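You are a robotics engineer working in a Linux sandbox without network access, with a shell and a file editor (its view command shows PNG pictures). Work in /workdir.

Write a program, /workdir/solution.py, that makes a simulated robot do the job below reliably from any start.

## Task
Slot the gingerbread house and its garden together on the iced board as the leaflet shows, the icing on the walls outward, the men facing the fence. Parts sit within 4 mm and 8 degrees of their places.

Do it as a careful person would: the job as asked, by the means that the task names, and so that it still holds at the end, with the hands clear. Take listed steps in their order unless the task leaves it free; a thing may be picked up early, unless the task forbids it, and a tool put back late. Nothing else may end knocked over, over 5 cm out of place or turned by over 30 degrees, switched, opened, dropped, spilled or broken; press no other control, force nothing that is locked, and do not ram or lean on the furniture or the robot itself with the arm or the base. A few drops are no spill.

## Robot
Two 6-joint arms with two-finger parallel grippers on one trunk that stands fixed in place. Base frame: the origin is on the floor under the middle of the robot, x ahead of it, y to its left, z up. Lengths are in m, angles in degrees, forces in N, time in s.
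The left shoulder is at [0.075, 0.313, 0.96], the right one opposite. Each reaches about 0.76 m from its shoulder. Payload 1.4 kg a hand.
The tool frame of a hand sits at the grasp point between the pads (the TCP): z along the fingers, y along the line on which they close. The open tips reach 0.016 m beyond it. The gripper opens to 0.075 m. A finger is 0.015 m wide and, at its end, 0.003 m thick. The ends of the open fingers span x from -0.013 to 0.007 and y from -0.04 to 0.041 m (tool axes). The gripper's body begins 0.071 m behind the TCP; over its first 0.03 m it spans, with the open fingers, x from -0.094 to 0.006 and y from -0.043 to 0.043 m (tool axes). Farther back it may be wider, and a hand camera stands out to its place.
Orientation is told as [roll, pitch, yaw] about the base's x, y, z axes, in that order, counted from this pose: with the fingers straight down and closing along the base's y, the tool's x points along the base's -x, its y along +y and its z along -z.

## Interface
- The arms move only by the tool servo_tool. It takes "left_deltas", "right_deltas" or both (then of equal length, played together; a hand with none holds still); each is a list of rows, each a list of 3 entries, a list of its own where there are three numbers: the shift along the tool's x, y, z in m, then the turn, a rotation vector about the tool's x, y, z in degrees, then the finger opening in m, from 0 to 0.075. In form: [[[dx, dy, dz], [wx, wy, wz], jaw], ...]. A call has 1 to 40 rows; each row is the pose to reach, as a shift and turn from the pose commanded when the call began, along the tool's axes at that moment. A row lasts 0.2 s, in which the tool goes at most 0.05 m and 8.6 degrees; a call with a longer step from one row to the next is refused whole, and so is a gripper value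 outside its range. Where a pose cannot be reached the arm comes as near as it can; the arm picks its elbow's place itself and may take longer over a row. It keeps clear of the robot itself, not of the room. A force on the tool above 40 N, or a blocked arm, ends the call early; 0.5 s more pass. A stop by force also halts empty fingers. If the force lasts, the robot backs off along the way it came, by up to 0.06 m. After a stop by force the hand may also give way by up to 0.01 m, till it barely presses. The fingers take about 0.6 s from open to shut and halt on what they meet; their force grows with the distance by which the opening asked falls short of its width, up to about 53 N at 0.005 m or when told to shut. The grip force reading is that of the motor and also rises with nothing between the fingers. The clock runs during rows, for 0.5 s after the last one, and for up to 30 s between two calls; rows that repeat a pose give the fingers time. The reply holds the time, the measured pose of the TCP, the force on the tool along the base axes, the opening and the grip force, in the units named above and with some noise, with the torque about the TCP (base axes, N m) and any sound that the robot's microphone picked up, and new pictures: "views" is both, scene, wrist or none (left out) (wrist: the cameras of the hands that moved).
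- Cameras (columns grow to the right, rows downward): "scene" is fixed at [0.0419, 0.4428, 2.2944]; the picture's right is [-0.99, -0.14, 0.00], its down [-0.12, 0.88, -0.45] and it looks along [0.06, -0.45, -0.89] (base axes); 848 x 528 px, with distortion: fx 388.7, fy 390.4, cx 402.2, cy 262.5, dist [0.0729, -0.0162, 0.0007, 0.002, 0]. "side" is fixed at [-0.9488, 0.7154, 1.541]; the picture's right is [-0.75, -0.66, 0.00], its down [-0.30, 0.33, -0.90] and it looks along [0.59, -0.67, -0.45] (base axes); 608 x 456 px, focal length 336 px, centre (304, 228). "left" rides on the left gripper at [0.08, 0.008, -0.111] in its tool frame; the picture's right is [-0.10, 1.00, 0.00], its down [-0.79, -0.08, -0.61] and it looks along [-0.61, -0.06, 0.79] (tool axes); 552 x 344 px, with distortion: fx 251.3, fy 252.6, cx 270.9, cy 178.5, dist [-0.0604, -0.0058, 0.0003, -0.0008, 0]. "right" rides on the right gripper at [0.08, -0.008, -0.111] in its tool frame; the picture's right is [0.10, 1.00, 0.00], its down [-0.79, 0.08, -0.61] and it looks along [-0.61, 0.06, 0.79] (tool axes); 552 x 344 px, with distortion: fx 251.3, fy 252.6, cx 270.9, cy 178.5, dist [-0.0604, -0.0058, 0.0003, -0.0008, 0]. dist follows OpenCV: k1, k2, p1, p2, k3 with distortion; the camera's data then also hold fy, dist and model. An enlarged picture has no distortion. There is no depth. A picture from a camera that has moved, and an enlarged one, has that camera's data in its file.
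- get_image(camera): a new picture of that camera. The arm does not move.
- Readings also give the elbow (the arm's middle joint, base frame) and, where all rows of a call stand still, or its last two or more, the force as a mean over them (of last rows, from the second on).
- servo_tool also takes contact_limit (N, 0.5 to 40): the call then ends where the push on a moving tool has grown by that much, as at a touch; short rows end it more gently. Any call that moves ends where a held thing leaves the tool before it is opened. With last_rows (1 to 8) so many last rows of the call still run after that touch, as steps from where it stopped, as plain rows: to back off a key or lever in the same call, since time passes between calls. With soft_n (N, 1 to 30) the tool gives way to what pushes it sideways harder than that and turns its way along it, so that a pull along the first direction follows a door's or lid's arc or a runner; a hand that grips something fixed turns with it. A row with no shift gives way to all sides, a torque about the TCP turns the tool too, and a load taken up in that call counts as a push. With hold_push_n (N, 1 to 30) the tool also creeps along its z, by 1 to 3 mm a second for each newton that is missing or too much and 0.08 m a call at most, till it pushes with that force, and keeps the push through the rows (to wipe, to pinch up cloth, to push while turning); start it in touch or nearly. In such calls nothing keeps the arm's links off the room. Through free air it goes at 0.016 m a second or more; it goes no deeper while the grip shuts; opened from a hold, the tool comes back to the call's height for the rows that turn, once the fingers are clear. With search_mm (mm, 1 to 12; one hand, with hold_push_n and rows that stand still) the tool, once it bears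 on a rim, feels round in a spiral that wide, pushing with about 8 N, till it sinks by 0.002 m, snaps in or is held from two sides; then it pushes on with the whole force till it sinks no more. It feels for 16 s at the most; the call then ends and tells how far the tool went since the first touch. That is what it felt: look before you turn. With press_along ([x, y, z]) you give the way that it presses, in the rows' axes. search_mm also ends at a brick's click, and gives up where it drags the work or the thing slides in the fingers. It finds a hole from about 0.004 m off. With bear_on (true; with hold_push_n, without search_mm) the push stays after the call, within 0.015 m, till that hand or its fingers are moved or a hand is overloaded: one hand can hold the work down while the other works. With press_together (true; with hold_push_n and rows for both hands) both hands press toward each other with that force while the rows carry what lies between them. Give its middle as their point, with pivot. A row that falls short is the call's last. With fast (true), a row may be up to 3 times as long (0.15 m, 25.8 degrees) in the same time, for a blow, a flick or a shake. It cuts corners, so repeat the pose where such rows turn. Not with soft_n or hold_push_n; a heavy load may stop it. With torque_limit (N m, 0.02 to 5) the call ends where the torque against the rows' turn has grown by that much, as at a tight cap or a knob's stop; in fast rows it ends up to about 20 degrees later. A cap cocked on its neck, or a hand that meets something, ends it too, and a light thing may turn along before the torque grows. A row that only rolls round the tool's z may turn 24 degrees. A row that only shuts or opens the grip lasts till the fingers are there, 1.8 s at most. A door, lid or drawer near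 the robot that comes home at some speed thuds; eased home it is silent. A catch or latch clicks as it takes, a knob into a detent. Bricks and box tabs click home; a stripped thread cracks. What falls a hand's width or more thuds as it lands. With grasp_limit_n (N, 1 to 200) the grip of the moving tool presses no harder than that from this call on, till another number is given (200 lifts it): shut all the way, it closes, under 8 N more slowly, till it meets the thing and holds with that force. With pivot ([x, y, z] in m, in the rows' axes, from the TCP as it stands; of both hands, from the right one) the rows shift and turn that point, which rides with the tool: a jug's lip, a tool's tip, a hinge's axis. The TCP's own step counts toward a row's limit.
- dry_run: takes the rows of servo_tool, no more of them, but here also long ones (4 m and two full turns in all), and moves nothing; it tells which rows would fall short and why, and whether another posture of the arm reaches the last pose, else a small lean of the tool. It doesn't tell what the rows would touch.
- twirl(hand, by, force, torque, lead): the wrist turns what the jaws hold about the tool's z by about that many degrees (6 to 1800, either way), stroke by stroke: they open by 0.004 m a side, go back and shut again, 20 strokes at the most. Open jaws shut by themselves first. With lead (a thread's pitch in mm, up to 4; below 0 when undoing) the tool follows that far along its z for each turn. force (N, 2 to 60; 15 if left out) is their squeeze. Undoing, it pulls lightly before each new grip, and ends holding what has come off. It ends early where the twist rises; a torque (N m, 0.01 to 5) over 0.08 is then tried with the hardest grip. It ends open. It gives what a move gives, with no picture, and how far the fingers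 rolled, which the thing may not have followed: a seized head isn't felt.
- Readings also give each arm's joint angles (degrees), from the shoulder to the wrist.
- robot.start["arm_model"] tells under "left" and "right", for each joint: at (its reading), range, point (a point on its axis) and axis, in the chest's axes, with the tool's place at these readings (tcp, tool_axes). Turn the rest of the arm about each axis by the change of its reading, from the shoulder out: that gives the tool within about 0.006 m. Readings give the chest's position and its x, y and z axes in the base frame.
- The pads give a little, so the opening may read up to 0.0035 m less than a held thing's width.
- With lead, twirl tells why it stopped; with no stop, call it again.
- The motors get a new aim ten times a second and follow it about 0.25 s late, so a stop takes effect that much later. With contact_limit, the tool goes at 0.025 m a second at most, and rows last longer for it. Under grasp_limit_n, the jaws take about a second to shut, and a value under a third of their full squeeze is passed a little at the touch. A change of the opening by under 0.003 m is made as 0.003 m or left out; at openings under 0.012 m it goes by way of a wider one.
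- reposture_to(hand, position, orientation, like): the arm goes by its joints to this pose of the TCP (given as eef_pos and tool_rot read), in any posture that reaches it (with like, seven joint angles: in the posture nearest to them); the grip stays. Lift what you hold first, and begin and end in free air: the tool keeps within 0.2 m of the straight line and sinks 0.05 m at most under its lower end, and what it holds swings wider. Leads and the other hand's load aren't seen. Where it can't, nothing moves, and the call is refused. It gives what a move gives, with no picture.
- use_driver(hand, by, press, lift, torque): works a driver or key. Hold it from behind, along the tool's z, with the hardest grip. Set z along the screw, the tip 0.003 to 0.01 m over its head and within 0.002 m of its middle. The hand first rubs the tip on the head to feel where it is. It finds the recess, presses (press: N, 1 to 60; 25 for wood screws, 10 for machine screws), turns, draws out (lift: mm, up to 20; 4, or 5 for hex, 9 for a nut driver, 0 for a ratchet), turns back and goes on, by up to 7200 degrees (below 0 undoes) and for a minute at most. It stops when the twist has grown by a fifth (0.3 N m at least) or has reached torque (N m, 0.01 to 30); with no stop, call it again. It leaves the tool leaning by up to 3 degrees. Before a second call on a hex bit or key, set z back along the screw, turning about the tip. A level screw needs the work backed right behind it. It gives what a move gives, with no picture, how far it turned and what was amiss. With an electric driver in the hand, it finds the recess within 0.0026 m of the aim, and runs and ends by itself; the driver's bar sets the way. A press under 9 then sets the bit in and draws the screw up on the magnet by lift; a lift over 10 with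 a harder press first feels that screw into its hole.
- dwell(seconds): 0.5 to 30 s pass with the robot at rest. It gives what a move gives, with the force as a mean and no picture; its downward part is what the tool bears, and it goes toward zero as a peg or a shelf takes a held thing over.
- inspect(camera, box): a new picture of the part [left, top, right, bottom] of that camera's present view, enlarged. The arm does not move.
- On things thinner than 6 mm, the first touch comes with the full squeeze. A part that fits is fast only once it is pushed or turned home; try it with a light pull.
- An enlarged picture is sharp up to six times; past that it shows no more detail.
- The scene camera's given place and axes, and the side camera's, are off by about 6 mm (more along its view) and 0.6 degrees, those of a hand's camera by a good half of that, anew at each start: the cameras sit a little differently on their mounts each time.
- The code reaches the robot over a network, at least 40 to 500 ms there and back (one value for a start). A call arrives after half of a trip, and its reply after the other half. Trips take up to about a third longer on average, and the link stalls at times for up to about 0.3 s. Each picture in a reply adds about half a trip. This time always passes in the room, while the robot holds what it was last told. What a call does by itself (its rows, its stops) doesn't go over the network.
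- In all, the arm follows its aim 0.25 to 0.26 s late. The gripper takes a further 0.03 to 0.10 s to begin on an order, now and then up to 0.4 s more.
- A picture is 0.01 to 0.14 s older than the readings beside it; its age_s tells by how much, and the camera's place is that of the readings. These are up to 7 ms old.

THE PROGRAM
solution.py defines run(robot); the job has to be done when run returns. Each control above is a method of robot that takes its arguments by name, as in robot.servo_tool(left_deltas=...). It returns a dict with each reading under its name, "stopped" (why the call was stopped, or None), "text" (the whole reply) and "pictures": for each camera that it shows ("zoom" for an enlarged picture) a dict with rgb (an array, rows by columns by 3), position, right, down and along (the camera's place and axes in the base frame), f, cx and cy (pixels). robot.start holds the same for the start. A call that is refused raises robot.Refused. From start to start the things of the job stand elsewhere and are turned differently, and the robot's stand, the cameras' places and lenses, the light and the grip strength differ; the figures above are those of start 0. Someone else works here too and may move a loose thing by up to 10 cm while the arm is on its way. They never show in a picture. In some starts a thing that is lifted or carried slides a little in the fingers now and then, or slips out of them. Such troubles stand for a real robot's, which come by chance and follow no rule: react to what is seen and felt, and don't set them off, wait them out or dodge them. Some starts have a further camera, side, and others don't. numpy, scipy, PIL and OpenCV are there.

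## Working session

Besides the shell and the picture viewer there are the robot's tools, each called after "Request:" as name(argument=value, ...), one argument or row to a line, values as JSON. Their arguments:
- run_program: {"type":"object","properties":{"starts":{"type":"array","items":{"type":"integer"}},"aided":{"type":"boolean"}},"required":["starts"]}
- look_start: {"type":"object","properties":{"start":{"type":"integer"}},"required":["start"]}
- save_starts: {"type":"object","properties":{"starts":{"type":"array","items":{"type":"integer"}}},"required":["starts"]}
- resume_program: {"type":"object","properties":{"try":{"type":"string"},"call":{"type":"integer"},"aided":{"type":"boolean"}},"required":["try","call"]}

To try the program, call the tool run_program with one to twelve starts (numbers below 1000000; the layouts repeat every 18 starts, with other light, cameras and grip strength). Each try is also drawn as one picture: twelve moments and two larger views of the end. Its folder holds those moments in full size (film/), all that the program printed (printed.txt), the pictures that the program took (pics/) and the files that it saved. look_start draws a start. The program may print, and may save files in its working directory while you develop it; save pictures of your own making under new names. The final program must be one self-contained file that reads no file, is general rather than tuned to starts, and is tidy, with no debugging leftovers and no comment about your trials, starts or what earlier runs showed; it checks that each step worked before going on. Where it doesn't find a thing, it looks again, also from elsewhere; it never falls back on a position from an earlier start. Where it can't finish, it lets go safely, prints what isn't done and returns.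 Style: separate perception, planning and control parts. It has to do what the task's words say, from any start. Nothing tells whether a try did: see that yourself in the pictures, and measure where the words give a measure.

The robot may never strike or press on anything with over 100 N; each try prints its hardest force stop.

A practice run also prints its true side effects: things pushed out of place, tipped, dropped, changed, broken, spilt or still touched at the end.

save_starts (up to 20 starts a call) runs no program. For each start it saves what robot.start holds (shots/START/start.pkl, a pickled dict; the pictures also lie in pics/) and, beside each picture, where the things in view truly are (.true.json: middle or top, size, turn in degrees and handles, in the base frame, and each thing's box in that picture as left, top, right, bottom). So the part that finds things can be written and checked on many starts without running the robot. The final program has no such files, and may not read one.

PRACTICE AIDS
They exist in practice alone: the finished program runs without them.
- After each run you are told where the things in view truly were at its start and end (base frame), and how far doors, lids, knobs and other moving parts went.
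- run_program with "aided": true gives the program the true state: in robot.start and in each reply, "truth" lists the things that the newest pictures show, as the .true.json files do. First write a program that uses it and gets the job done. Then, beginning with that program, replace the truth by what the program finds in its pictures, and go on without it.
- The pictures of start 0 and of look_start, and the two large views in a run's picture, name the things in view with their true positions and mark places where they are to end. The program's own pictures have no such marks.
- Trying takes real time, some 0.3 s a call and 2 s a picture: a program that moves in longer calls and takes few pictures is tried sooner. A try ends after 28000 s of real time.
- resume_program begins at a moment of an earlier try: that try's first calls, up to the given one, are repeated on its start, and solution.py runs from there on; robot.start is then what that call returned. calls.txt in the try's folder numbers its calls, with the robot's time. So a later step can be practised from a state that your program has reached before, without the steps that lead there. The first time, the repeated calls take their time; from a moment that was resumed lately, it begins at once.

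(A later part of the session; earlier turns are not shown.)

View /workdir/v/a.png

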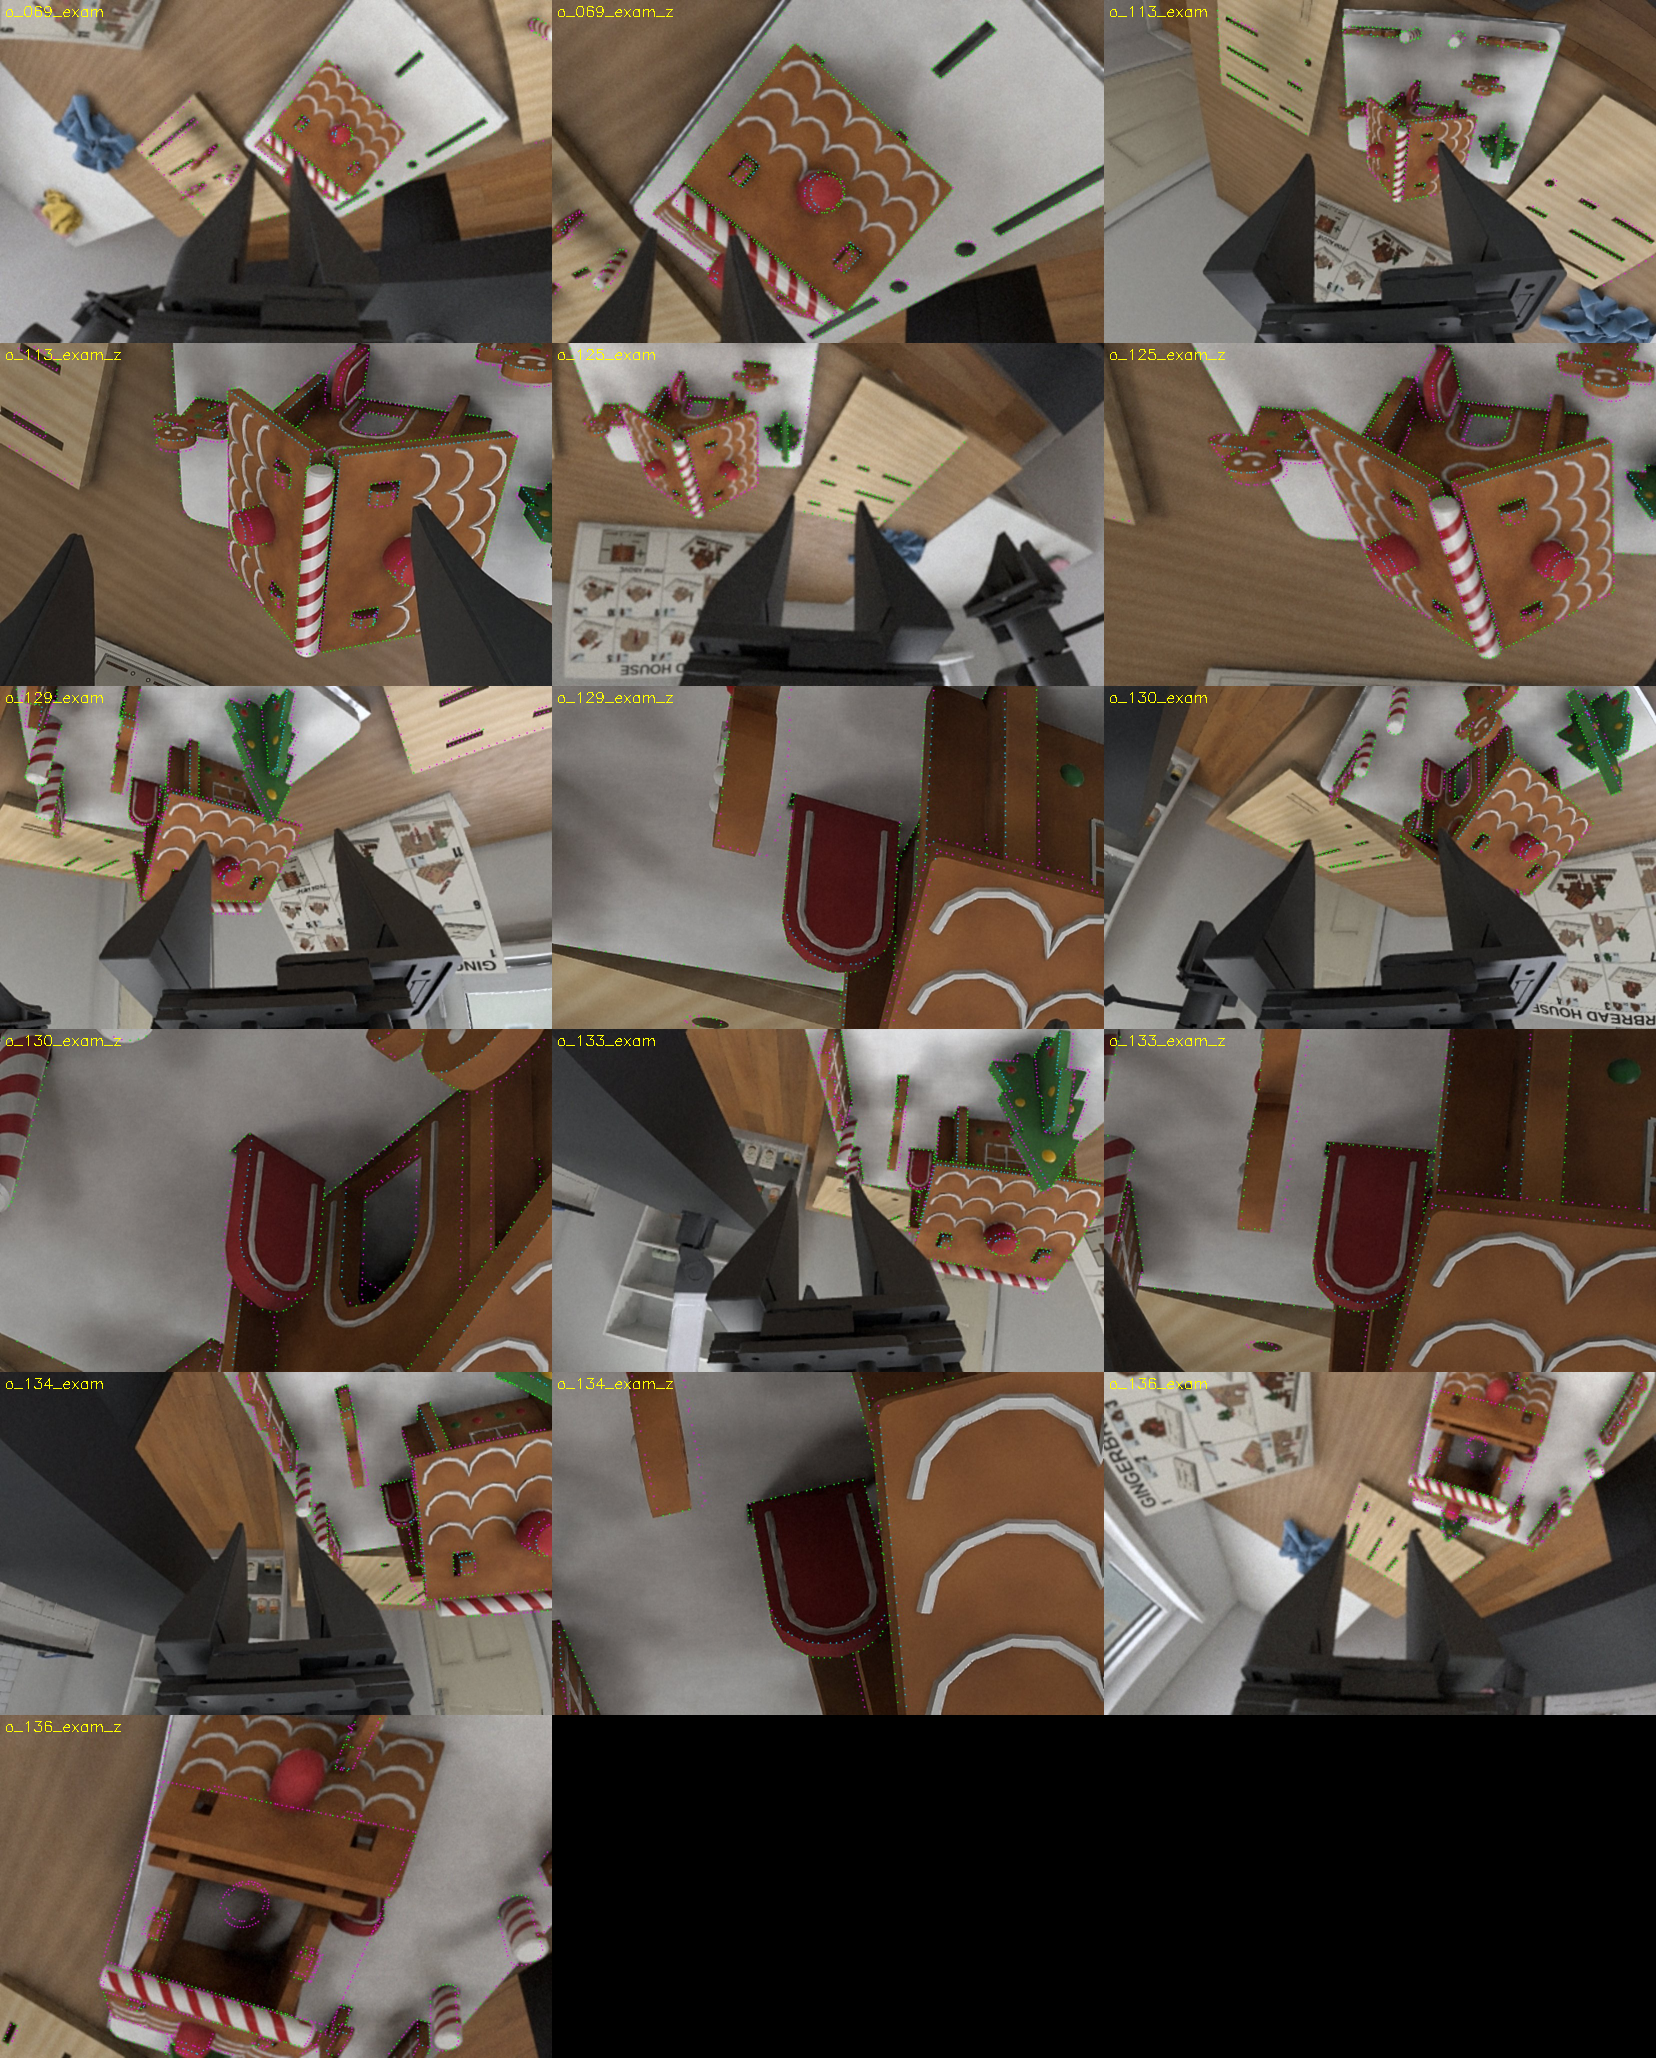

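```bash
cd /workdir && cat src/g_job.py
```

```text
# ======================================================================================
# The job
# ======================================================================================

# How often a part may turn out not to sit in its place before it is given up.
PATIENCE = 12


class Builder:
    """Does the job step by step, checks each step, and tries again where one has not worked."""

    def __init__(self, robot):
        told = {}
        self.arms = {name: Arm(robot, name, told) for name in SIDES}
        self.world = World(self.arms)
        self.eyes, self.planner = Eyes(robot, self.world), Planner(self.world)
        self.parked, self.attempts, self.setbacks = set(), collections.Counter(), collections.Counter()

    # ---- moving about ----

    def move(self, arm, joints):
        self.parked.discard(arm)
        arm.back_out()
        arm.follow(self.planner.route(arm, arm.within_range(joints)), free=True)

    def park(self, arm):
        if arm not in self.parked:
            self.move(arm, arm.solve(pose(0.3, 0.42 * arm.side, ARM_BASE[2]) @ FINGERS_DOWN))
            self.parked.add(arm)

    def travel(self, arm, joints):
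        """Take an arm to joint angles, once the other arm is out of its way."""
        self.park(self.world.other(arm))
        self.move(arm, joints)

    def recover(self):
        """After a setback: note what has left the fingers, open them if they hold no part, and back out."""
        for arm in self.arms.values():
            if arm.jaw == 0:
                arm.rest()
            if arm.load is not None and not arm.grips(arm.pinch.width):
                self.world.lose(arm.load)
            if arm.load is None and arm.jaw == 0:
                arm.set_jaw(max(arm.opening + 0.006, 0.016))
            arm.back_out()

    def persist(self, what, step, tries):
        """Do a step, and after a setback do it again. Returns whether it has worked."""
        for number in range(tries + 1):
            try:
                if number:
                    self.recover()
                if number < tries:
                    step()
                    return True
            except Setback as setback:
                print(f"{what}: {setback}")
        return False

    # ---- finding things ----

    def look_for(self, arm, points, distance, found, tries, used=(), **wishes):
        """Look at points from one side after another, till `found()` is true of the picture."""
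        for _ in range(tries):
            self.park(self.world.other(arm))
            self.move(arm, self.planner.choose_view(arm, self.eyes.latest[arm], points, distance, used=used, **wishes))
            used = [*used, self.eyes.picture(arm).eye]
            if found():
                return True
        return False

    def find_slab(self, arm, slab, reach=0.135, turn=36 * DEG):
        eyes, points = self.eyes, apply(slab.world, slab.shape.sparse)
        if not self.look_for(arm, points, 0.36,
                             lambda: slab.found and eyes.track(arm, slab) or eyes.find(arm, slab, reach, turn), 4):
            raise Setback(f"the {slab.name} is nowhere to be seen")

    def spot(self, arm, part, centre):
        """Search the latest picture for a part that lies about, and make sure of it from another side unless it
        lies where it belongs. Returns whether it is there."""
        world, eyes = self.world, self.eyes
        if not eyes.find_loose(arm, part, centre, 0.19):
            return False
        if world.at_home(part):
            return True
        slab = world.nearest_slab(part.middle)
        first = eyes.latest[arm].kept(slab, self.planner.hands)

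        def again():
            earlier = [first] if eyes.track(arm, slab) else []
            return eyes.refit_loose(arm, part, [part.world], earlier)
        part.found = self.look_for(arm, apply(part.world, part.shape.sparse[::3]), 0.24, again, 2, [first.eye],
                                   along=part.world[:3, 2 if part.lies else 1], backdrop=slab)
        return part.found

    def find(self, part):
        """Find a part: in a slot near where it was last, or lying there, about a rack or about the board."""
        world, last = self.world, part.lost_at
        for slab, seat in ((world.board, part.goal), (world.racks[part.hand], part.home)) if last is not None else ():
            if np.linalg.norm(apply(slab.world @ seat, part.shape.middle)[:2] - last[:2]) < 0.04:
                part.parent, part.local, part.seat = slab, seat, seat
                part.found = self.examine(part) > LIKELY
                if part.found:
                    return
                part.seat = None
        fronts = [world.front_of(hand) for hand in sorted(SIDES, key=lambda hand: hand != part.hand)]
        for centre in (last, fronts[0], np.mean(fronts, axis=0), fronts[1], world.board.world[:3, 3]):
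            if centre is not None:
                centre = np.r_[centre[:2], world.floor(centre)]
                arm = self.arms[part.hand if abs(centre[1]) < 0.1 else "left" if centre[1] > 0 else "right"]

                def found():
                    self.eyes.track(arm, world.nearest_slab(centre))
                    return self.spot(arm, part, centre)
                if self.look_for(arm, centre + box_points((-0.12, -0.15, 0), (0.12, 0.15, 0), 0.04), 0.34, found, 2):
                    return
        raise Setback("it is nowhere to be seen")

    def first_look(self):
        """Learn what the pictures from the start tell: how the cameras sit, and perhaps where the board is."""
        eyes, board = self.eyes, self.world.board
        board.local = pose(0.43, 0, self.world.table + board.height)
        for arm in self.arms.values():
            eyes.calibrate(arm)
            if eyes.find(arm, board, *((0.06, 12 * DEG) if board.found else (0.18, np.pi))):
                eyes.balance_on_board(arm)

    def survey(self):
        """Find the board, the racks with the parts in their slots, and the parts that lie loose."""
        world = self.world
        for hand, arm in self.arms.items():
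            self.find_slab(arm, world.board, 0.18, np.pi)
            self.eyes.balance_on_board(arm)
            rack = world.racks[hand]
            if not rack.found:
                rack.local = pose(0.53, 0.35 * arm.side, world.table + rack.height, -90 * DEG)
            self.find_slab(arm, rack, 0.15)
        world.note_extent()
        for part in world.parts:
            if not part.found:
                self.persist(part.name, lambda: self.find(part), 2)

    def approach(self, arm, slab, target, clear):
        """Stop short of the pose `target()` and look at the slab under it, or else at the nearest one.
        Returns whether that pose is still the same."""
        before, short = target(), farther(clear, 0.02)
        self.travel(arm, arm.solve(shifted(before, short)))
        if slab is None:
            self.eyes.picture(arm)
            self.eyes.track(arm, self.world.nearest_slab(before[:3, 3]))
        elif not self.eyes.locate(arm, slab):
            self.find_slab(arm, slab)
            self.travel(arm, arm.solve(shifted(target(), short)))
            self.eyes.picture(arm)
        return near(before, target())

    # ---- sliding the board and the racks ----

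    def slide(self, slab, way):
        """Pinch a slab and slide it along a way, or as far along it as one grip reaches."""
        for part in self.planner.in_the_way(slab, self.planner.stages(slab, way)):
            self.persist(part.name, lambda: self.stow(part), 3)
        self.empty_hands()
        _, arm, grip, width, opening, count, key = self.planner.choose_handle(slab, self.planner.stages(slab, way))
        arm.jaw = opening
        if not self.approach(arm, slab, lambda: slab.world @ grip, UP * 0.035):
            raise Setback(f"the {slab.name} has been moved")
        try:
            arm.reach_in(slab.world @ grip, UP * 0.035, (opening - width) / 3)
            arm.shut(width, SLAB_GRIP_FORCE if width > THICK * MM else 18)
        except Setback:
            self.planner.failed_handles[key] += 1
            raise
        grip = inverse(slab.world) @ arm.tool.world
        try:
            arm.drag(self.planner.stages(slab, way)[1:count] @ grip)
        finally:
            now = arm.tool.world @ inverse(grip)
            slab.local = pose(*now[:2, 3], slab.world[2, 3], yaw_of(now))
            self.world.estimator.loosen(slab, 0.01, 4 * DEG)
        arm.set_jaw(opening)
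        arm.way_out = shifted(arm.tool.world, UP * 0.055)
        arm.back_out()
        if not self.eyes.locate(arm, slab):
            self.find_slab(arm, slab)

    def arrange(self, slab, slack=0.022):
        """Slide a slab to where the arms reach all of it."""
        for _ in range(3):
            way = self.planner.working_place(slab, slack)
            if way is not None:
                self.slide(slab, way)

    def restore(self, rack):
        """Slide a rack back to where it lay, as far as the board leaves room."""
        for _ in range(3):
            short = (rack.lay_at - rack.world)[:2, 3]
            if short[0] > 0.012 and np.linalg.norm(short) > 0.025:
                self.slide(rack, [shifted(rack.world, [short[0], 0, 0])])

    # ---- getting a part into a hand ----

    def grasp(self, part, grip, firmly=True):
        """Pinch a part where it is, or just cage it."""
        if grip is None:
            raise Setback("no grip reaches it")
        arm, pinch, eyes, planned = grip.arm, grip.pinch, self.eyes, part.world
        arm.jaw = grip.opening

        def approach():
            if not self.approach(arm, part.parent, lambda: part.world @ grip.pose, part.world[:3, :3] @ pinch.clear):
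                raise Setback("it has been moved")
        approach()
        if not (eyes.refit_loose(arm, part, [part.world]) if part.seat is None else eyes.refit_seated(arm, part)):
            if part.seat is None or self.examine(part) < DOUBTFUL:
                self.world.lose(part)
                raise Setback("it is not where it was")
            approach()
        if not near(planned, part.world, 25, 15):
            raise Setback("it lies differently")
        lift = part.world[:3, 2] * (part.kind.rise + 0.01) if part.fitted else UP * 0.045
        play, self.attempts[part] = (grip.opening - pinch.width) / 4, 0
        if part.fitted:
            self.world.disturb(part)
        try:
            arm.reach_in(part.world @ grip.pose, part.world[:3, :3] @ pinch.clear, play, pinch.dip)
            arm.take(part, grip, firmly)
        except Setback:
            if not part.fitted:
                self.world.lose(part)
            raise
        arm.way_out = shifted(arm.tool.world, lift)

    def make_room(self, part):
        """Take away what keeps the fingers from a part that lies about: a slab right beside it, or another part."""
        world, planner = self.world, self.planner
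        clearing, other = planner.choose_clearing(part), world.neighbour(part)
        if clearing is not None:
            world.lose(part)
            self.slide(*clearing)
        elif other is not None and other.fitted:
            self.stow(other)
        elif other is not None:
            self.grasp(other, planner.any_grip(other))
            self.put_down(world.holder(other))
            self.find(other)
        world.lose(part)

    def pick_up(self, part, goals):
        """Take a part in the best grip for the goals. If there is none, make room for the fingers and try later."""
        self.world.back = max(self.world.back, part.middle[0] + 0.06)
        grip = self.planner.direct_grip(part, goals) or self.planner.any_grip(part, goals)
        if grip is None and part.seat is None:
            self.make_room(part)
        self.grasp(part, grip)

    def watch(self, arm, later):
        """Bring the other hand's camera to where it sees the held part from the side, clear of the holding hand
        now and at a later pose. Returns that arm, or None if there is no such place."""
        watcher, points = self.world.other(arm), apply(arm.load.world, arm.load.shape.sparse[::3])
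        try:
            watcher.jaw = WIDE_OPEN
            self.move(watcher, self.planner.choose_view(
                watcher, self.eyes.latest[watcher], points, 0.28, arm.tool.world[:3, 1],
                avoid=[Body("hand", GRIPPER, later)], backdrop=self.world.board))
        except Setback:
            return None
        return watcher

    def align(self, arm, watcher, slab):
        if not self.eyes.align(arm, watcher, arm.load, slab):
            self.find_slab(self.world.other(arm), slab)
            raise Setback(f"the {slab.name} was out of sight")

    def show(self, arm):
        """Show the held part to the other hand's camera, to see how it sits in the fingers."""
        self.travel(arm, self.planner.choose_showing(arm))
        self.align(arm, self.watch(arm, arm.tool.world), self.world.board)

    def hand_over(self, giver, goals):
        part, taker = giver.load, self.world.other(giver)
        self.show(giver)
        meeting, grip = self.planner.choose_meeting(giver, goals)
        self.travel(giver, giver.solve(meeting @ inverse(giver.held)))
        taker.jaw, clear = grip.opening, part.world[:3, :3] @ grip.pinch.clear
        self.move(taker, taker.solve(shifted(part.world @ grip.pose, farther(clear, PASSING))))
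        self.eyes.refit_held(taker, part)
        taker.reach_in(part.world @ grip.pose, clear, (grip.opening - grip.pinch.width) / 4)
        taker.take(part, grip)
        giver.load, taker.way_out = None, None
        giver.set_jaw(giver.pinch.openings[0])
        giver.way_out = shifted(giver.tool.world, part.world[:3, :3] @ farther(giver.pinch.clear, PASSING))
        giver.back_out()

    def fetch(self, part, slab, place):
        """Get a part into a hand that can put it in a place on a slab. Returns that arm, and the place as it suits."""
        world, planner, places = self.world, self.planner, place @ part.kind.turns
        self.empty_hands(part)
        for _ in range(4):
            if not part.found:
                self.find(part)
            if world.holder(part) is None:
                self.pick_up(part, slab.world @ places)
            arm = world.holder(part)
            if arm.pinch is part.kind.pinch:
                goal = planner.choose_goal(arm, part, inverse(arm.held), slab.world @ places, 2)
                if goal is not None:
                    return arm, places[goal[1]]
            if part.lies:
                self.lay(part, world.racks[arm.name], planner.choose_layover(arm, slab.world @ places))
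            elif slab is world.board and self.attempts[part]:
                self.stow(part)
            else:
                self.hand_over(arm, slab.world @ places)
        raise Setback("no hand holds it the right way")

    # ---- putting it in ----

    def bring_over(self, seating):
        """Bring a held part over its place, and see how it sits in the fingers. The other hand's camera sees that
        best: at the place itself if the part faces it there, or else on the way. Returns that arm if it stays."""
        arm, part = seating.arm, seating.part
        height = part.kind.rise + 0.008
        faces = seating.slab is self.world.board and abs(seating.tool(0)[1, 1]) > 0.7
        if not faces:
            self.show(arm)
        seating.slant = self.planner.choose_slant(seating, self.attempts[part])
        self.attempts[part] += 1
        self.travel(arm, arm.solve(seating.start(height)))
        watcher = self.watch(arm, seating.tool(0)) if faces else None
        self.align(arm, watcher, seating.slab)
        if np.linalg.norm(gap(arm.tool.world, seating.start(height))[:3]) > 0.03:
            raise Setback(f"the {seating.slab.name} has been moved")
        return watcher

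    def work_in(self, seating, watcher):
        """Work a held part home. Where the feel leaves a doubt, look, and try again by what that shows.
        Returns the arm that watches, if any."""
        arm, part = seating.arm, seating.part
        for _ in range(3):
            if seating.work_home() and not (part.kind.pegged and seating.final):
                return watcher
            if part.shape is RIDGE_STICK or seating.height() > 0.016:
                raise Setback("it does not go in")
            arm.rest()
            if watcher is None and not part.lies:
                watcher = self.watch(arm, arm.way_out)
            self.align(arm, watcher, seating.slab)
            if seating.lies_home():
                return watcher
        raise Setback("it does not go all the way in")

    def carry(self, part, slab, place):
        """Take a part, work it into a place on a slab and let go of it. Returns the arm that watches, if any."""
        arm, goal = self.fetch(part, slab, place)
        seating = Seating(arm, part, slab, goal)
        watcher = self.bring_over(seating)
        arm.way_out = shifted(seating.start(part.kind.rise), UP * 0.005)
        if seating.final:
            self.world.disturb(part)
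        watcher = self.work_in(seating, watcher)
        self.let_go(seating)
        return watcher

    def let_go(self, seating):
        """Leave a part that is home standing straight. A biscuit comes to rest in a cage, so that it does not tip."""
        arm, part, pinch = seating.arm, seating.part, seating.arm.pinch
        seating.set_straight()
        if pinch.thin and arm.jaw != CAGE:
            arm.set_jaw(CAGE)
            seating.set_straight()
        arm.set_jaw(self.planner.widest(part, pinch, arm.tool.world, pinch.room + 0.002) or pinch.openings[-1])
        arm.load, part.parent, part.local, part.seat = None, seating.slab, seating.goal, seating.goal
        arm.way_out = shifted(arm.tool.world, part.world[:3, :3] @ farther(pinch.clear, 0.015))
        arm.back_out()

    def lay(self, part, rack, place):
        """Put a part on a rack or in one of its slots."""
        self.carry(part, rack, place)
        if part.lies:
            part.local, part.seat = place, None

    def stow(self, part):
        self.lay(part, self.world.racks[part.hand], part.home)

    def put_down(self, arm):
        """Lay the held part down wherever there is room."""
        spot = self.planner.choose_spot(arm)
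        self.travel(arm, arm.solve(shifted(spot, UP * 0.04)))
        arm.way_out = arm.tool.world
        arm.line(spot, pace=0.005)
        arm.set_jaw(arm.pinch.openings[0])
        self.world.lose(arm.load)
        arm.back_out()

    def empty_hands(self, keep=None):
        for part in self.world.parts:
            if part is not keep and self.world.holder(part) is not None:
                self.persist(part.name, lambda: self.stow(part), 1)
            if part is not keep and self.world.holder(part) is not None:
                self.put_down(self.world.holder(part))

    def uncover(self, part):
        """Take off what lies on a part."""
        for other in self.world.upon(part)[::-1]:
            if other.fitted:
                self.uncover(other)
                self.stow(other)

    # ---- checking ----

    def examine(self, part):
        """Look how a part sits in its seat, from up to three sides. Returns how well it is seen there."""
        eyes, arm, seen = self.eyes, self.planner.free_arms(part.hand)[0], []

        def settled():
            if eyes.track(arm, part.parent):
                seen.append((eyes.examine(arm, part), part.local))
            return bool(seen) and (seen[-1][0] > LIKELY and part.sits() or len(seen) > 1 and highest(seen)[0] > LIKELY)
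        self.look_for(arm, apply(part.world, part.shape.sparse[::3]), 0.24, settled, 3,
                      along=part.world[:3, 2 if part.lies else 1], backdrop=part.parent)
        if not seen:
            self.find_slab(arm, part.parent)
            raise Setback(f"the {part.parent.name} was out of sight")
        score, part.local = highest(seen)
        return score

    def straighten(self, part):
        """Bring a part that leans or has shifted in its seat back there. A biscuit is just nudged, not pinched."""
        board, seat = self.world.board, part.seat
        self.grasp(part, self.planner.direct_grip(part, board.world @ seat[None]), not part.kind.pinch.thin)
        self.let_go(Seating(self.world.holder(part), part, board, seat))

    def confirm(self, arm):
        """Check the pending parts on the board of which the arm's latest picture leaves no doubt."""
        for part in self.world.pending():
            part.checked = part.fitted and self.eyes.confirm(arm, part)

    def review(self):
        """Look once more at all parts that later work may have disturbed, to check them."""
        world, eyes, board = self.world, self.eyes, self.world.board
        for part in world.parts:
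            part.checked = False
        for arm in self.arms.values():
            points = [apply(part.world, part.shape.sparse[::12]) for part in world.pending()]
            if points and self.look_for(arm, np.vstack(points), 0.3, lambda: eyes.locate(arm, board), 2,
                                        backdrop=board):
                self.confirm(arm)

    # ---- the whole ----

    def put_in(self, part):
        """Put a part in its place on the board. A grip that has not done it in several attempts is made anew."""
        world = self.world
        self.uncover(part)
        if world.holder(part) is not None and self.attempts[part] > 4:
            self.stow(part)
        for slab in (world.racks[part.hand], world.board) if world.holder(part) is None else ():
            self.persist(slab.name, lambda: self.arrange(slab, 0.04), 2)
        if not any(self.planner.can_place(arm, part, world.goals(part)) for arm in self.arms.values()):
            self.arrange(world.board, 0.01)
            raise Setback("no hand reaches its place")
        watcher = self.carry(part, world.board, part.goal)
        if watcher is not None and self.eyes.locate(watcher, world.board):
            self.confirm(watcher)

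    def advance(self, part):
        """Do the next thing that a part needs: put it in, look at it, and take it out again or set it straight."""
        world = self.world
        if not part.found:
            self.find(part)
        if not part.fitted:
            self.put_in(part)
        if part.checked:
            return
        if self.examine(part) < DOUBTFUL:
            world.lose(part)
            raise Setback("it is not in its place")
        if not part.is_down():
            self.uncover(part)
            self.empty_hands()
            self.pick_up(part, world.goals(part))
            raise Setback("it is not down in its place")
        part.checked = part.sits()
        if not part.checked and not set(part.rests_on) & set(self.due()):
            self.straighten(part)

    def due(self):
        """The pending parts, but for those that are in their places and will not sit any better."""
        return [part for part in self.world.pending() if not part.fitted or self.setbacks[part] < PATIENCE]

    def work_through(self):
        """Work on the first part that is due, till none is. Returns False if one of them cannot be put in."""
        self.setbacks.clear()
        while self.due():
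            part = self.due()[0]
            if self.setbacks[part] >= PATIENCE:
                return False
            self.persist(part.name, lambda: self.advance(part), 1)
            self.setbacks[part] += 0 if part.checked else 1 if part.found else 2
        return True

    def build(self):
        """Do the job. Returns the parts that are not known to sit in their places."""
        world = self.world
        self.first_look()
        if self.persist("survey", self.survey, 3):
            for slab in world.slabs[::-1]:
                self.persist(slab.name, lambda: self.arrange(slab), 5)
            for _ in range(4):
                if not self.work_through() or not world.disturbed:
                    break
                world.disturbed = False
                self.persist("review", self.review, 3)
        return world.pending()

    def tidy_up(self):
        """Let go of everything, slide the racks back and take the hands away."""
        self.persist("hands", self.empty_hands, 2)
        for rack in self.world.racks.values():
            if rack.lay_at is not None:
                self.persist(rack.name, lambda: self.restore(rack), 5)
        for arm in self.arms.values():
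            self.persist(arm.name + " arm", lambda: self.park(arm), 2)


def run(robot):
    builder = Builder(robot)
    undone = builder.build()
    builder.tidy_up()
    print("Not done: " + ", ".join(part.name for part in undone) if undone else "All parts are in their places.")
```

```bash
cd /workdir && cat src/d_world.py
```

```text
class Estimator:
    """Kalman filter over the arms' joint offsets, the table's height, and the places of the board and the racks."""

    ARM_NOISE = spread(1.3, 0.25)

    def __init__(self, arms, slabs):
        self.arms, self.slabs = arms, slabs
        self.rows = {arm: slice(1 + 6 * k, 7 + 6 * k) for k, arm in enumerate(arms)}
        self.rows.update({slab: slice(13 + 3 * k, 16 + 3 * k) for k, slab in enumerate(slabs)})
        self.state = np.r_[TABLE_HEIGHT, np.zeros(12 + 3 * len(slabs))]
        self.covariance = np.diag(np.r_[0.015, np.full(12, 3 * DEG), np.zeros(3 * len(slabs))] ** 2)

    @property
    def table(self):
        return self.state[0]

    def _slab_pose(self, state, slab):
        x, y, yaw = state[self.rows[slab]]
        return pose(x, y, state[0] + slab.height, yaw)

    def _expect(self, state, arm, slab):
        """The tool's pose in the slab's frame, and its slopes by the state."""
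        poses = [inverse(self._slab_pose(trial, slab)) @ tool_pose(arm.side, arm.links + trial[self.rows[arm]])
                 for trial in np.vstack([state, state + 1e-5 * np.eye(len(state))])]
        return poses[0], np.array([gap(poses[0], T) for T in poses[1:]]).T / 1e-5

    def doubt(self, arm, slab):
        """Six standard deviations of the tool's pose relative to the slab."""
        slopes = self._expect(self.state, arm, slab)[1]
        return np.sqrt(np.diag(slopes @ self.covariance @ slopes.T) + self.ARM_NOISE ** 2)

    def loosen(self, slab, shift, turn):
        """The slab is about where its body is now, but may have moved by so much more."""
        rows = self.rows[slab]
        self.state[rows] = *slab.local[:2, 3], yaw_of(slab.local)
        self.covariance[rows, rows] += np.diag([shift, shift, turn]) ** 2

    def update(self, arm, slab, covariance):
        """Take in the tool's pose relative to the slab, as a picture has just shown it."""
        seen = inverse(slab.world) @ arm.tool.world
        noise = covariance + np.diag(self.ARM_NOISE ** 2)
        state = self.state
        for number in range(4):
            expected, slopes = self._expect(state, arm, slab)
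            surprise = gap(expected, seen) + slopes @ (state - self.state)
            weight = np.linalg.inv(slopes @ self.covariance @ slopes.T + noise)
            if number == 0 and surprise @ weight @ surprise > 22:
                self.loosen(slab, 0.03, 0.2)
                state = self.state
                continue
            gain = self.covariance @ slopes.T @ weight
            state = self.state + gain @ surprise
        self.state, self.covariance = state, self.covariance - gain @ slopes @ self.covariance
        for each in self.slabs:
            each.local = self._slab_pose(state, each)
        for each in self.arms:
            each.offsets = state[self.rows[each]]
            each.reckon()
        arm.correct(slab.world @ seen)


class World:
    """What the robot knows of the things on the table."""

    def __init__(self, arms):
        self.arms = arms
        self.board = Slab("board", BOARD, 24, BOARD_HANDLES)
        self.racks = {hand: Slab(hand + " rack", RACKS[hand], 17, np.multiply(RACK_HANDLES, [side, 1, 1, 1]))
                      for hand, side in SIDES.items()}
        self.slabs = [self.board, *self.racks.values()]
        self.cradle = Body("cradle", CRADLE, None, self.racks["right"])
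        self.parts = kit_parts()
        for part in self.parts:
            if part.seat is not None:
                part.parent, part.local = self.racks[part.hand], part.home
        self.estimator = Estimator(list(arms.values()), self.slabs)
        self.front, self.back, self.unseen, self.disturbed = 0.3, 0.62, 0.15, False

    @property
    def table(self):
        return self.estimator.table

    def other(self, arm):
        return next(each for each in self.arms.values() if each is not arm)

    def holder(self, part):
        return next((arm for arm in self.arms.values() if arm.load is part), None)

    def note_extent(self):
        """All things are found: the table is free between the fronts and the backs of the slabs, and a bit beyond."""
        for slab in self.slabs:
            slab.lay_at = slab.world
        along = np.concatenate([apply(slab.world, slab.shape.sparse)[:, 0] for slab in self.slabs])
        self.front = min(apply(rack.world, rack.shape.sparse)[:, 0].min() for rack in self.racks.values())
        self.back, self.unseen = along.max() + 0.07, 0

    def scene(self):
        return [body for body in self.slabs + self.parts if body.found] + [arm.tool for arm in self.arms.values()]

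    def group(self, slab):
        """The slab and the parts that sit in it."""
        return [slab, *(part for part in self.parts if part.parent is slab and part.seat is not None)]

    def support(self, point):
        """The slab under a point, or None."""
        return next((slab for slab in self.slabs if slab.found and slab.outside(point) < 0), None)

    def nearest_slab(self, point):
        return min((slab for slab in self.slabs if slab.found),
                   key=lambda slab: slab.shape.distance(apply(inverse(slab.world), [point]))[0])

    def floor(self, point):
        slab = self.support(point)
        return self.table + (slab.height if slab else 0)

    def sunk(self, points):
        """The share of the points that are well inside a slab."""
        return sum(np.mean((slab.outside(points) < -0.002) & (points[:, 2] < slab.world[2, 3] - 0.004))
                   for slab in self.slabs if slab.found)

    def over_floor(self, eye, point, height):
        """The place on the line from an eye through a point that is so high above what lies under it."""
        for slab in (*self.slabs, None):
            level = self.table + (slab.height if slab else 0) + height
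            place = eye + (point - eye) * (level - eye[2]) / (point[2] - eye[2])
            if slab is None or self.support(place) is slab:
                return place

    def front_of(self, hand):
        """The middle of the front of a hand's rack, where the loose parts belong."""
        return apply(self.racks[hand].world, np.array([45 * SIDES[hand], -170, 0]) * MM)

    def at_home(self, part):
        return any(near(T, part.world, 8, 10) for T in self.racks[part.hand].world @ part.home @ part.kind.turns)

    def lose(self, part):
        """All that is known of a part now is where it was last."""
        if self.holder(part) is not None:
            self.holder(part).load = None
        part.hang_on(None)
        part.found, part.checked, part.seat, part.lost_at = False, False, None, part.middle

    def goals(self, part):
        """All poses in which a part is rightly in its place on the board."""
        return self.board.world @ part.goal @ part.kind.turns

    def upon(self, part):
        """The parts on the board that have to come off before this one can."""
        return [other for other in self.parts if other.fitted and part in other.covers]

    def disturb(self, part):
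        """A part is worked on at its place on the board: it and all that is joined to it have to be checked anew."""
        joined = {part}
        for each in self.parts * 2:
            if (each.fitted or each is part) and joined & {each, *each.covers}:
                joined |= {each, *each.covers}
        for each in joined:
            each.checked = False
        self.disturbed = True

    def pending(self):
        """The parts that are not known to sit well, in their order. Under a roof that does, the house does too."""
        return [part for part in self.parts if not part.checked
                and (part.lies or not part.fitted or not any(other.lies for other in self.upon(part)))]

    def neighbour(self, part):
        """The nearest part that is within a hand's width of this one and that nothing lies on, or None."""
        points = apply(part.world, part.shape.sparse)
        gaps = {other: other.shape.distance(apply(inverse(other.world), points)).min()
                for other in self.others(part) if not self.upon(other)}
        return min((other for other in gaps if gaps[other] < 0.05), key=gaps.get, default=None)

    def others(self, part):
        """The parts, other than this one, whose places are known."""
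        return [other for other in self.parts if other.found and other is not part]


# Shares of an outline that lie on edges in a picture, and the least share of a biscuit's front that is iced.
PERFECT, SURE, CLEAR, LIKELY, DOUBTFUL = 0.96, 0.8, 0.73, 0.58, 0.4
ICING_SHARE = 0.04


class Eyes:
    """Takes pictures with the hands' cameras and brings the world up to date with them."""

    def __init__(self, robot, world):
        self.robot, self.world = robot, world
        self.balance = {arm: np.ones(3) for arm in world.arms.values()}
        self.latest = {}

    def picture(self, arm):
        reply = self.robot.get_image(camera=arm.name)
        self.latest[arm] = self._develop(arm, reply["pictures"][arm.name])
        return self.latest[arm]

    def enlarged(self, arm, points):
        """An enlarged picture of the part of the view that holds the points."""
        whole = self.latest[arm]
        size, pixels = np.array([whole.width, whole.height]), whole.project(points)
        pixels = np.clip(pixels, 0, size)
        half = size * np.clip(((np.ptp(pixels, axis=0) + 30) / size).max(), 0.22, 0.6) / 2
        centre = np.clip((pixels.min(0) + pixels.max(0)) / 2, half, size - half)
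        reply = self.robot.inspect(camera=arm.name, box=[int(v) for v in (*(centre - half), *(centre + half))])
        return self._develop(arm, reply["pictures"]["zoom"])

    def _develop(self, arm, data):
        picture = Picture(data, arm.camera, self.balance[arm])
        picture.block(arm.tool, arm.opening)
        return picture

    def calibrate(self, arm):
        """Find how the camera sits on the hand from the open fingers in the first picture."""
        picture = self.latest[arm] = Picture(self.robot.start["pictures"][arm.name], arm.camera)
        fingers = [Body("finger", FINGERS[side], pose(y=side * arm.opening / 2), arm.tool) for side in (-1, 1)]
        free = {arm.camera: spread((2.2, 2.2, 5), 0.2)}
        picture.block(arm.tool, None)
        start = Search(picture, arm.tool, fingers, fingers).refine(free, (3, 1.5))
        Fit([picture], fingers, free, fingers, start, reaches=(5, 3, 2, 2)).adopt()
        picture.block(arm.tool, arm.opening)

    def balance_on_board(self, arm):
        """Take the board's icing in the latest picture for white."""
        picture, grid = self.latest[arm], box_points((-0.1, -0.07, 0), (0.1, 0.07, 0), 0.01)
        pixels = picture.project(apply(self.world.board.world, grid))
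        white = np.median(picture.sample(picture.rgb, pixels[picture.shows(pixels)][None])[0], axis=0)
        self.balance[arm] = self.balance[arm] * white.mean() / white

    def _fit_slab(self, arm, slab, doubt, sizes):
        """Fit the hand's pose to a slab and to what sits in it, after a rough search at these sizes."""
        picture, bodies = self.latest[arm], self.world.group(slab)
        scene, free = list({*self.world.scene(), *bodies}), {arm.tool: doubt}
        start = Search(picture, slab, bodies, scene, 240).refine(free, sizes) if sizes else ()
        start = Fit([picture], bodies, free, scene, start, reaches=(8, 5)).poses
        free |= {part: part.kind.play / (1 if part.fitted else 2) for part in bodies[1:]}
        fit = Fit([picture], bodies, free, scene, start, reaches=(4, 3, 2, 2))
        fit.score = (fit.quality() + fit.quality(slab)) / 2
        return fit

    def _accept(self, arm, slab, fit):
        fit.adopt(arm.tool)
        self.world.estimator.update(arm, slab, fit.covariance[:6, :6])
        for body in self.world.group(slab):
            body.found = True

    def track(self, arm, slab):
        """Find a slab in the latest picture: near where it was, or else where it may have been moved to.
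        Returns whether it is there."""
        doubt, fits = self.world.estimator.doubt(arm, slab), []
        for factor, sizes in ((2, ()), (2, (6, 3)), (4, (12, 6, 3))):
            fits.append(self._fit_slab(arm, slab, factor * doubt, sizes))
            if fits[-1].score > SURE:
                break
        fit = best_of(fits)
        if fit.score < SURE and self.find(arm, slab, 0.135, 36 * DEG, fit.score + 0.1):
            return True
        if fit.score > LIKELY:
            self._accept(arm, slab, fit)
        return fit.score > LIKELY

    def find(self, arm, slab, reach, turn, least=0.0):
        """Search the latest picture for a slab, so far from where it is thought to be and turned by so much."""
        before, bodies, fits = slab.local, self.world.group(slab), {}
        turns = np.arange(-turn, turn + 1e-6, 12 * DEG)
        for _, slab.local in Search(self.latest[arm], slab, bodies, bodies).scan(reach, turns, 15 * MM, 6):
            if len(fits) < 4 or best_of(fits).score < SURE:
                fits[self._fit_slab(arm, slab, spread(20, 4), (12, 6, 3))] = slab.local
        fit = best_of(fits)
        if fit is None or fit.score < max(least, CLEAR):
            slab.local = before
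            return False
        slab.local = fits[fit]
        self.world.estimator.loosen(slab, 0.1, 0.5)
        self._accept(arm, slab, fit)
        return True

    def locate(self, arm, slab):
        self.picture(arm)
        return self.track(arm, slab)

    def _fit_lying(self, pictures, part, about, sizes):
        """Fit a part that lies about near a pose: at rest on the floor there, or propped up. One picture hardly tells
        these apart, so the first is favoured unless the second is known already. Returns (score, pose)."""
        picture, frame, middle = pictures[0], Body("frame"), apply(about, part.shape.middle)
        stand_in = Body(part.name, part.shape, None, frame)
        scene = [stand_in, *(body for body in self.world.scene() if body is not part)]
        rest = max(part.kind.resting, key=lambda T: T[2, :3] @ about[2, :3])
        height, yaw = apply(rest, part.shape.middle)[2], yaw_of(about @ inverse(rest))
        level = pose(*self.world.over_floor(picture.eye, middle, height) - height * UP, yaw)
        propped, found = part.found and part.middle[2] > self.world.floor(part.middle) + height + 0.004, []
        for frame.local, start, free, bonus, search in (
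                (level, level @ rest, spread((10, 10, 1), (0.3, 0.3, 10)), 0 if propped else 0.07, True),
                (pose(*middle, yaw), about, spread(9, (8, 8, 10)), 0, True),
                (pose(*middle, yaw), about, spread(6, 6), 0.07 if propped else 0, False)):
            stand_in.local = inverse(frame.local) @ start
            rough = Search(picture, frame, [stand_in], scene).refine({frame: free}, sizes) if search else ()
            fit = Fit(pictures, [stand_in], {frame: free}, scene, rough)
            T = fit.poses[frame] @ stand_in.local
            points = apply(T, part.shape.sparse)
            shown = max((each.shows(each.project(points)) & ~each.hides(points, scene[1:])).mean() for each in pictures)
            score = fit.score + bonus - 0.15 * rising(self.world.sunk(points), 0.03, 0.15)
            found.append((score * rising(shown, 0.1, 0.4), T))
            if found[0][0] > PERFECT:
                break
        return highest(found)

    def _on_stripes(self, pictures, part, T):
        """The outline of a piece of candy fits almost as well when it is shifted along itself. Returns the pose,
        so shifted from this one, in which it covers the most stripes."""
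        size = np.ptp(part.shape.box, axis=0)
        shifts = np.outer(np.arange(-120, 121) * MM, np.eye(3)[size.argmax()])
        points, votes = apply(T, part.shape.middle + shifts), 0
        for picture in pictures:
            pixels = picture.project(points)
            shown = picture.shows(pixels) & ~picture.hides(points, self.world.others(part))
            votes = votes + shown * (picture.sample(picture.share(CANDY), pixels[None])[0] - 0.4)
        covered = np.convolve(votes, np.ones(round(size.max() / MM)), "same")
        return T @ pose(*shifts[np.argmax(covered - 50 * np.abs(shifts).sum(1))])

    def find_loose(self, arm, part, centre, reach):
        """Search the latest picture for a part that lies about. Returns whether it is there."""
        picture, frame, found = self.latest[arm].without(self.world.others(part)), Body("frame"), []
        for stance in part.kind.stances:
            stand_in, rough = Body(part.name, part.shape, stance, frame), []
            for bearing in range(0, 360, 60):
                frame.local = pose(*centre[:2], self.world.floor(centre), bearing * DEG)
                search = Search(picture, frame, [stand_in], [stand_in])
                rough += search.scan(reach, np.arange(-25, 26, 10) * DEG, 7 * MM, 2)
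            found += [self._fit_lying([picture], part, T @ stance, (6, 3)) for _, T in ranked(rough)[:5]]
            if found and highest(found)[0] > SURE:
                break
        distinct = []
        for score, T in ranked(found):
            if score > DOUBTFUL and not any(near(T, each, 10, 15) for each in distinct):
                distinct.append(T)
        return self.refit_loose(arm, part, distinct[:3])

    def refit_loose(self, arm, part, poses, earlier=()):
        """Find a part that lies about near one of some poses, from the latest picture, an enlarged one and earlier
        ones. Returns whether it is there."""
        found = [(0,)]
        for T in poses:
            pictures = [self.enlarged(arm, apply(T, part.shape.sparse)), self.latest[arm], *earlier]
            score, T = self._fit_lying(pictures, part, T, (9, 6, 3))
            if score > DOUBTFUL and part.shape.colours[0] == CANDY:
                score, T = self._fit_lying(pictures, part, self._on_stripes(pictures, part, T), (3,))
            found.append((score, T, pictures[0]))
            if score > PERFECT:
                break
        if highest(found)[0] < LIKELY:
            return False
        _, T, picture = highest(found)
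        part.parent, part.local, part.found, part.seat = None, T, True, None
        part.hang_on(self.world.support(part.middle))
        if part.kind.one_sided and self._turned_round(picture, part):
            part.local = part.local @ pose(yaw=np.pi)
        return True

    def _turned_round(self, picture, part):
        """Whether a picture shows icing on what is taken for the back of a part, or none on its front."""
        facing = unit(apply(inverse(part.world), picture.eye) - part.shape.middle)[1]
        points = box_points(*part.shape.box * [1, 0, 1], MM)
        points = points[part.shape.distance(points) < -0.003] + [0, np.sign(facing) * THICK * MM / 2, 0]
        points = apply(part.world, points)
        pixels = picture.project(points)
        shown = picture.shows(pixels) & ~picture.hides(points, self.world.others(part))
        if abs(facing) < 0.4 or shown.mean() < 0.75:
            return False
        iced = (picture.sample(picture.share(GINGER), pixels[None, shown]) < 0.5).mean() > ICING_SHARE
        return iced == (facing > 0)

    def refit_held(self, arm, part):
        """Look at a part that the other hand holds, and correct by that where this hand is."""
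        picture, scene, free = self.picture(arm), self.world.scene(), {arm.tool: spread(4, 1)}
        start = Search(picture, part, [part], scene).refine(free, (5, 3))
        fit = best_of(Fit([picture], [part], free, scene, each) for each in ((), start))
        if fit.score > LIKELY:
            arm.correct(fit.poses[arm.tool])

    def refit_seated(self, arm, part):
        """Refine the pose of a part in its seat from the latest picture. Returns whether it is there."""
        fit = Fit([self.latest[arm]], [part], {part: part.kind.play}, self.world.scene())
        if fit.score > DOUBTFUL:
            fit.adopt()
        return fit.score > DOUBTFUL

    def examine(self, arm, part):
        """Look closely at a part in its seat, where it may also lean, stand too high or hang askew on one peg.
        Returns how well it is seen."""
        kind, pictures = part.kind, [self.latest[arm], self.enlarged(arm, apply(part.world, part.shape.sparse))]
        scene, free = self.world.scene(), {part: np.hypot(kind.play, spread((1, 1, 2), 1.5) * (kind.play > 0))}
        fits = [Fit(pictures, [part], free, scene, expected={part: part.seat}, reaches=(5, 3, 2, 2))]
        fits[0].score += 0.03
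        for T in [np.eye(4), *kind.leanings(), *kind.hangings()] if fits[0].score < 0.9 else ():
            fits.append(Fit(pictures, [part], free, scene, {part: part.seat @ T}, {part: part.seat @ T}, (5, 3, 2, 2)))
        if kind.pegged and best_of(fits).score < CLEAR:
            start = Search(pictures[1], part, [part], scene).refine({part: spread(6, 7)}, (9, 6, 3))
            fits.append(Fit(pictures, [part], {part: spread(5, 5)}, scene, start))
            fits[-1].score -= 0.08
        fit = best_of(fits)
        if fit.score > DOUBTFUL:
            fit.adopt()
        return fit.score

    def confirm(self, arm, part):
        """Whether the latest picture leaves no doubt that a part sits well."""
        before = part.local
        if self.examine(arm, part) > CLEAR and part.sits():
            return True
        part.local = before
        return False

    def align(self, arm, watcher, part, slab):
        """Find a slab and how the held part sits in the fingers, from its own hand and from the other one.
        Returns whether the slab is there."""
        viewers = [each for each in (watcher, arm) if each is not None]
        located = {each: inverse(slab.world) @ each.tool.world for each in viewers if self.locate(each, slab)}
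        if not located:
            return False
        for each, T in located.items():
            each.correct(slab.world @ T)
        pictures, scene = [self.latest[each] for each in viewers], self.world.scene()
        if watcher is not None:
            pictures.insert(0, self.enlarged(watcher, apply(part.world, part.shape.sparse)))
        face_on = watcher is not None or part.shape is ROOF
        slip = arm.pinch.slip if face_on else spread((0.3, 0.7, 0.3), (0.8, 0.3, 0.8))
        fits = [Fit(pictures, [part], {arm.hold: slip}, scene)]
        fits[0].score += 0.05
        for factor, sizes in ((1, (5, 3)), (2.5, (9, 5, 3))) if face_on else ():
            if best_of(fits).score < SURE:
                start = Search(pictures[0], arm.hold, [part], scene).refine({arm.hold: factor * slip}, sizes)
                fits.append(Fit(pictures, [part], {arm.hold: slip}, scene, start))
        seen, group = best_of(fits), self.world.group(slab)
        trusted = seen.score > DOUBTFUL
        free = {each.tool: self.world.estimator.doubt(each, slab) for each in viewers}
        free |= {arm.hold: slip * trusted} | {each: each.kind.play for each in group[1:]}
        fit = Fit(pictures, [part, *group] if trusted else group, free, scene, seen.poses if trusted else (),
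                  reaches=(3, 2))
        fit.adopt(arm.hold, *(each for each in part.rests_on if each in group and fit.quality(each) > LIKELY
                              and (each.lies or watcher is not None)))
        for each in viewers:
            each.correct(fit.poses[each.tool])
        return True
```

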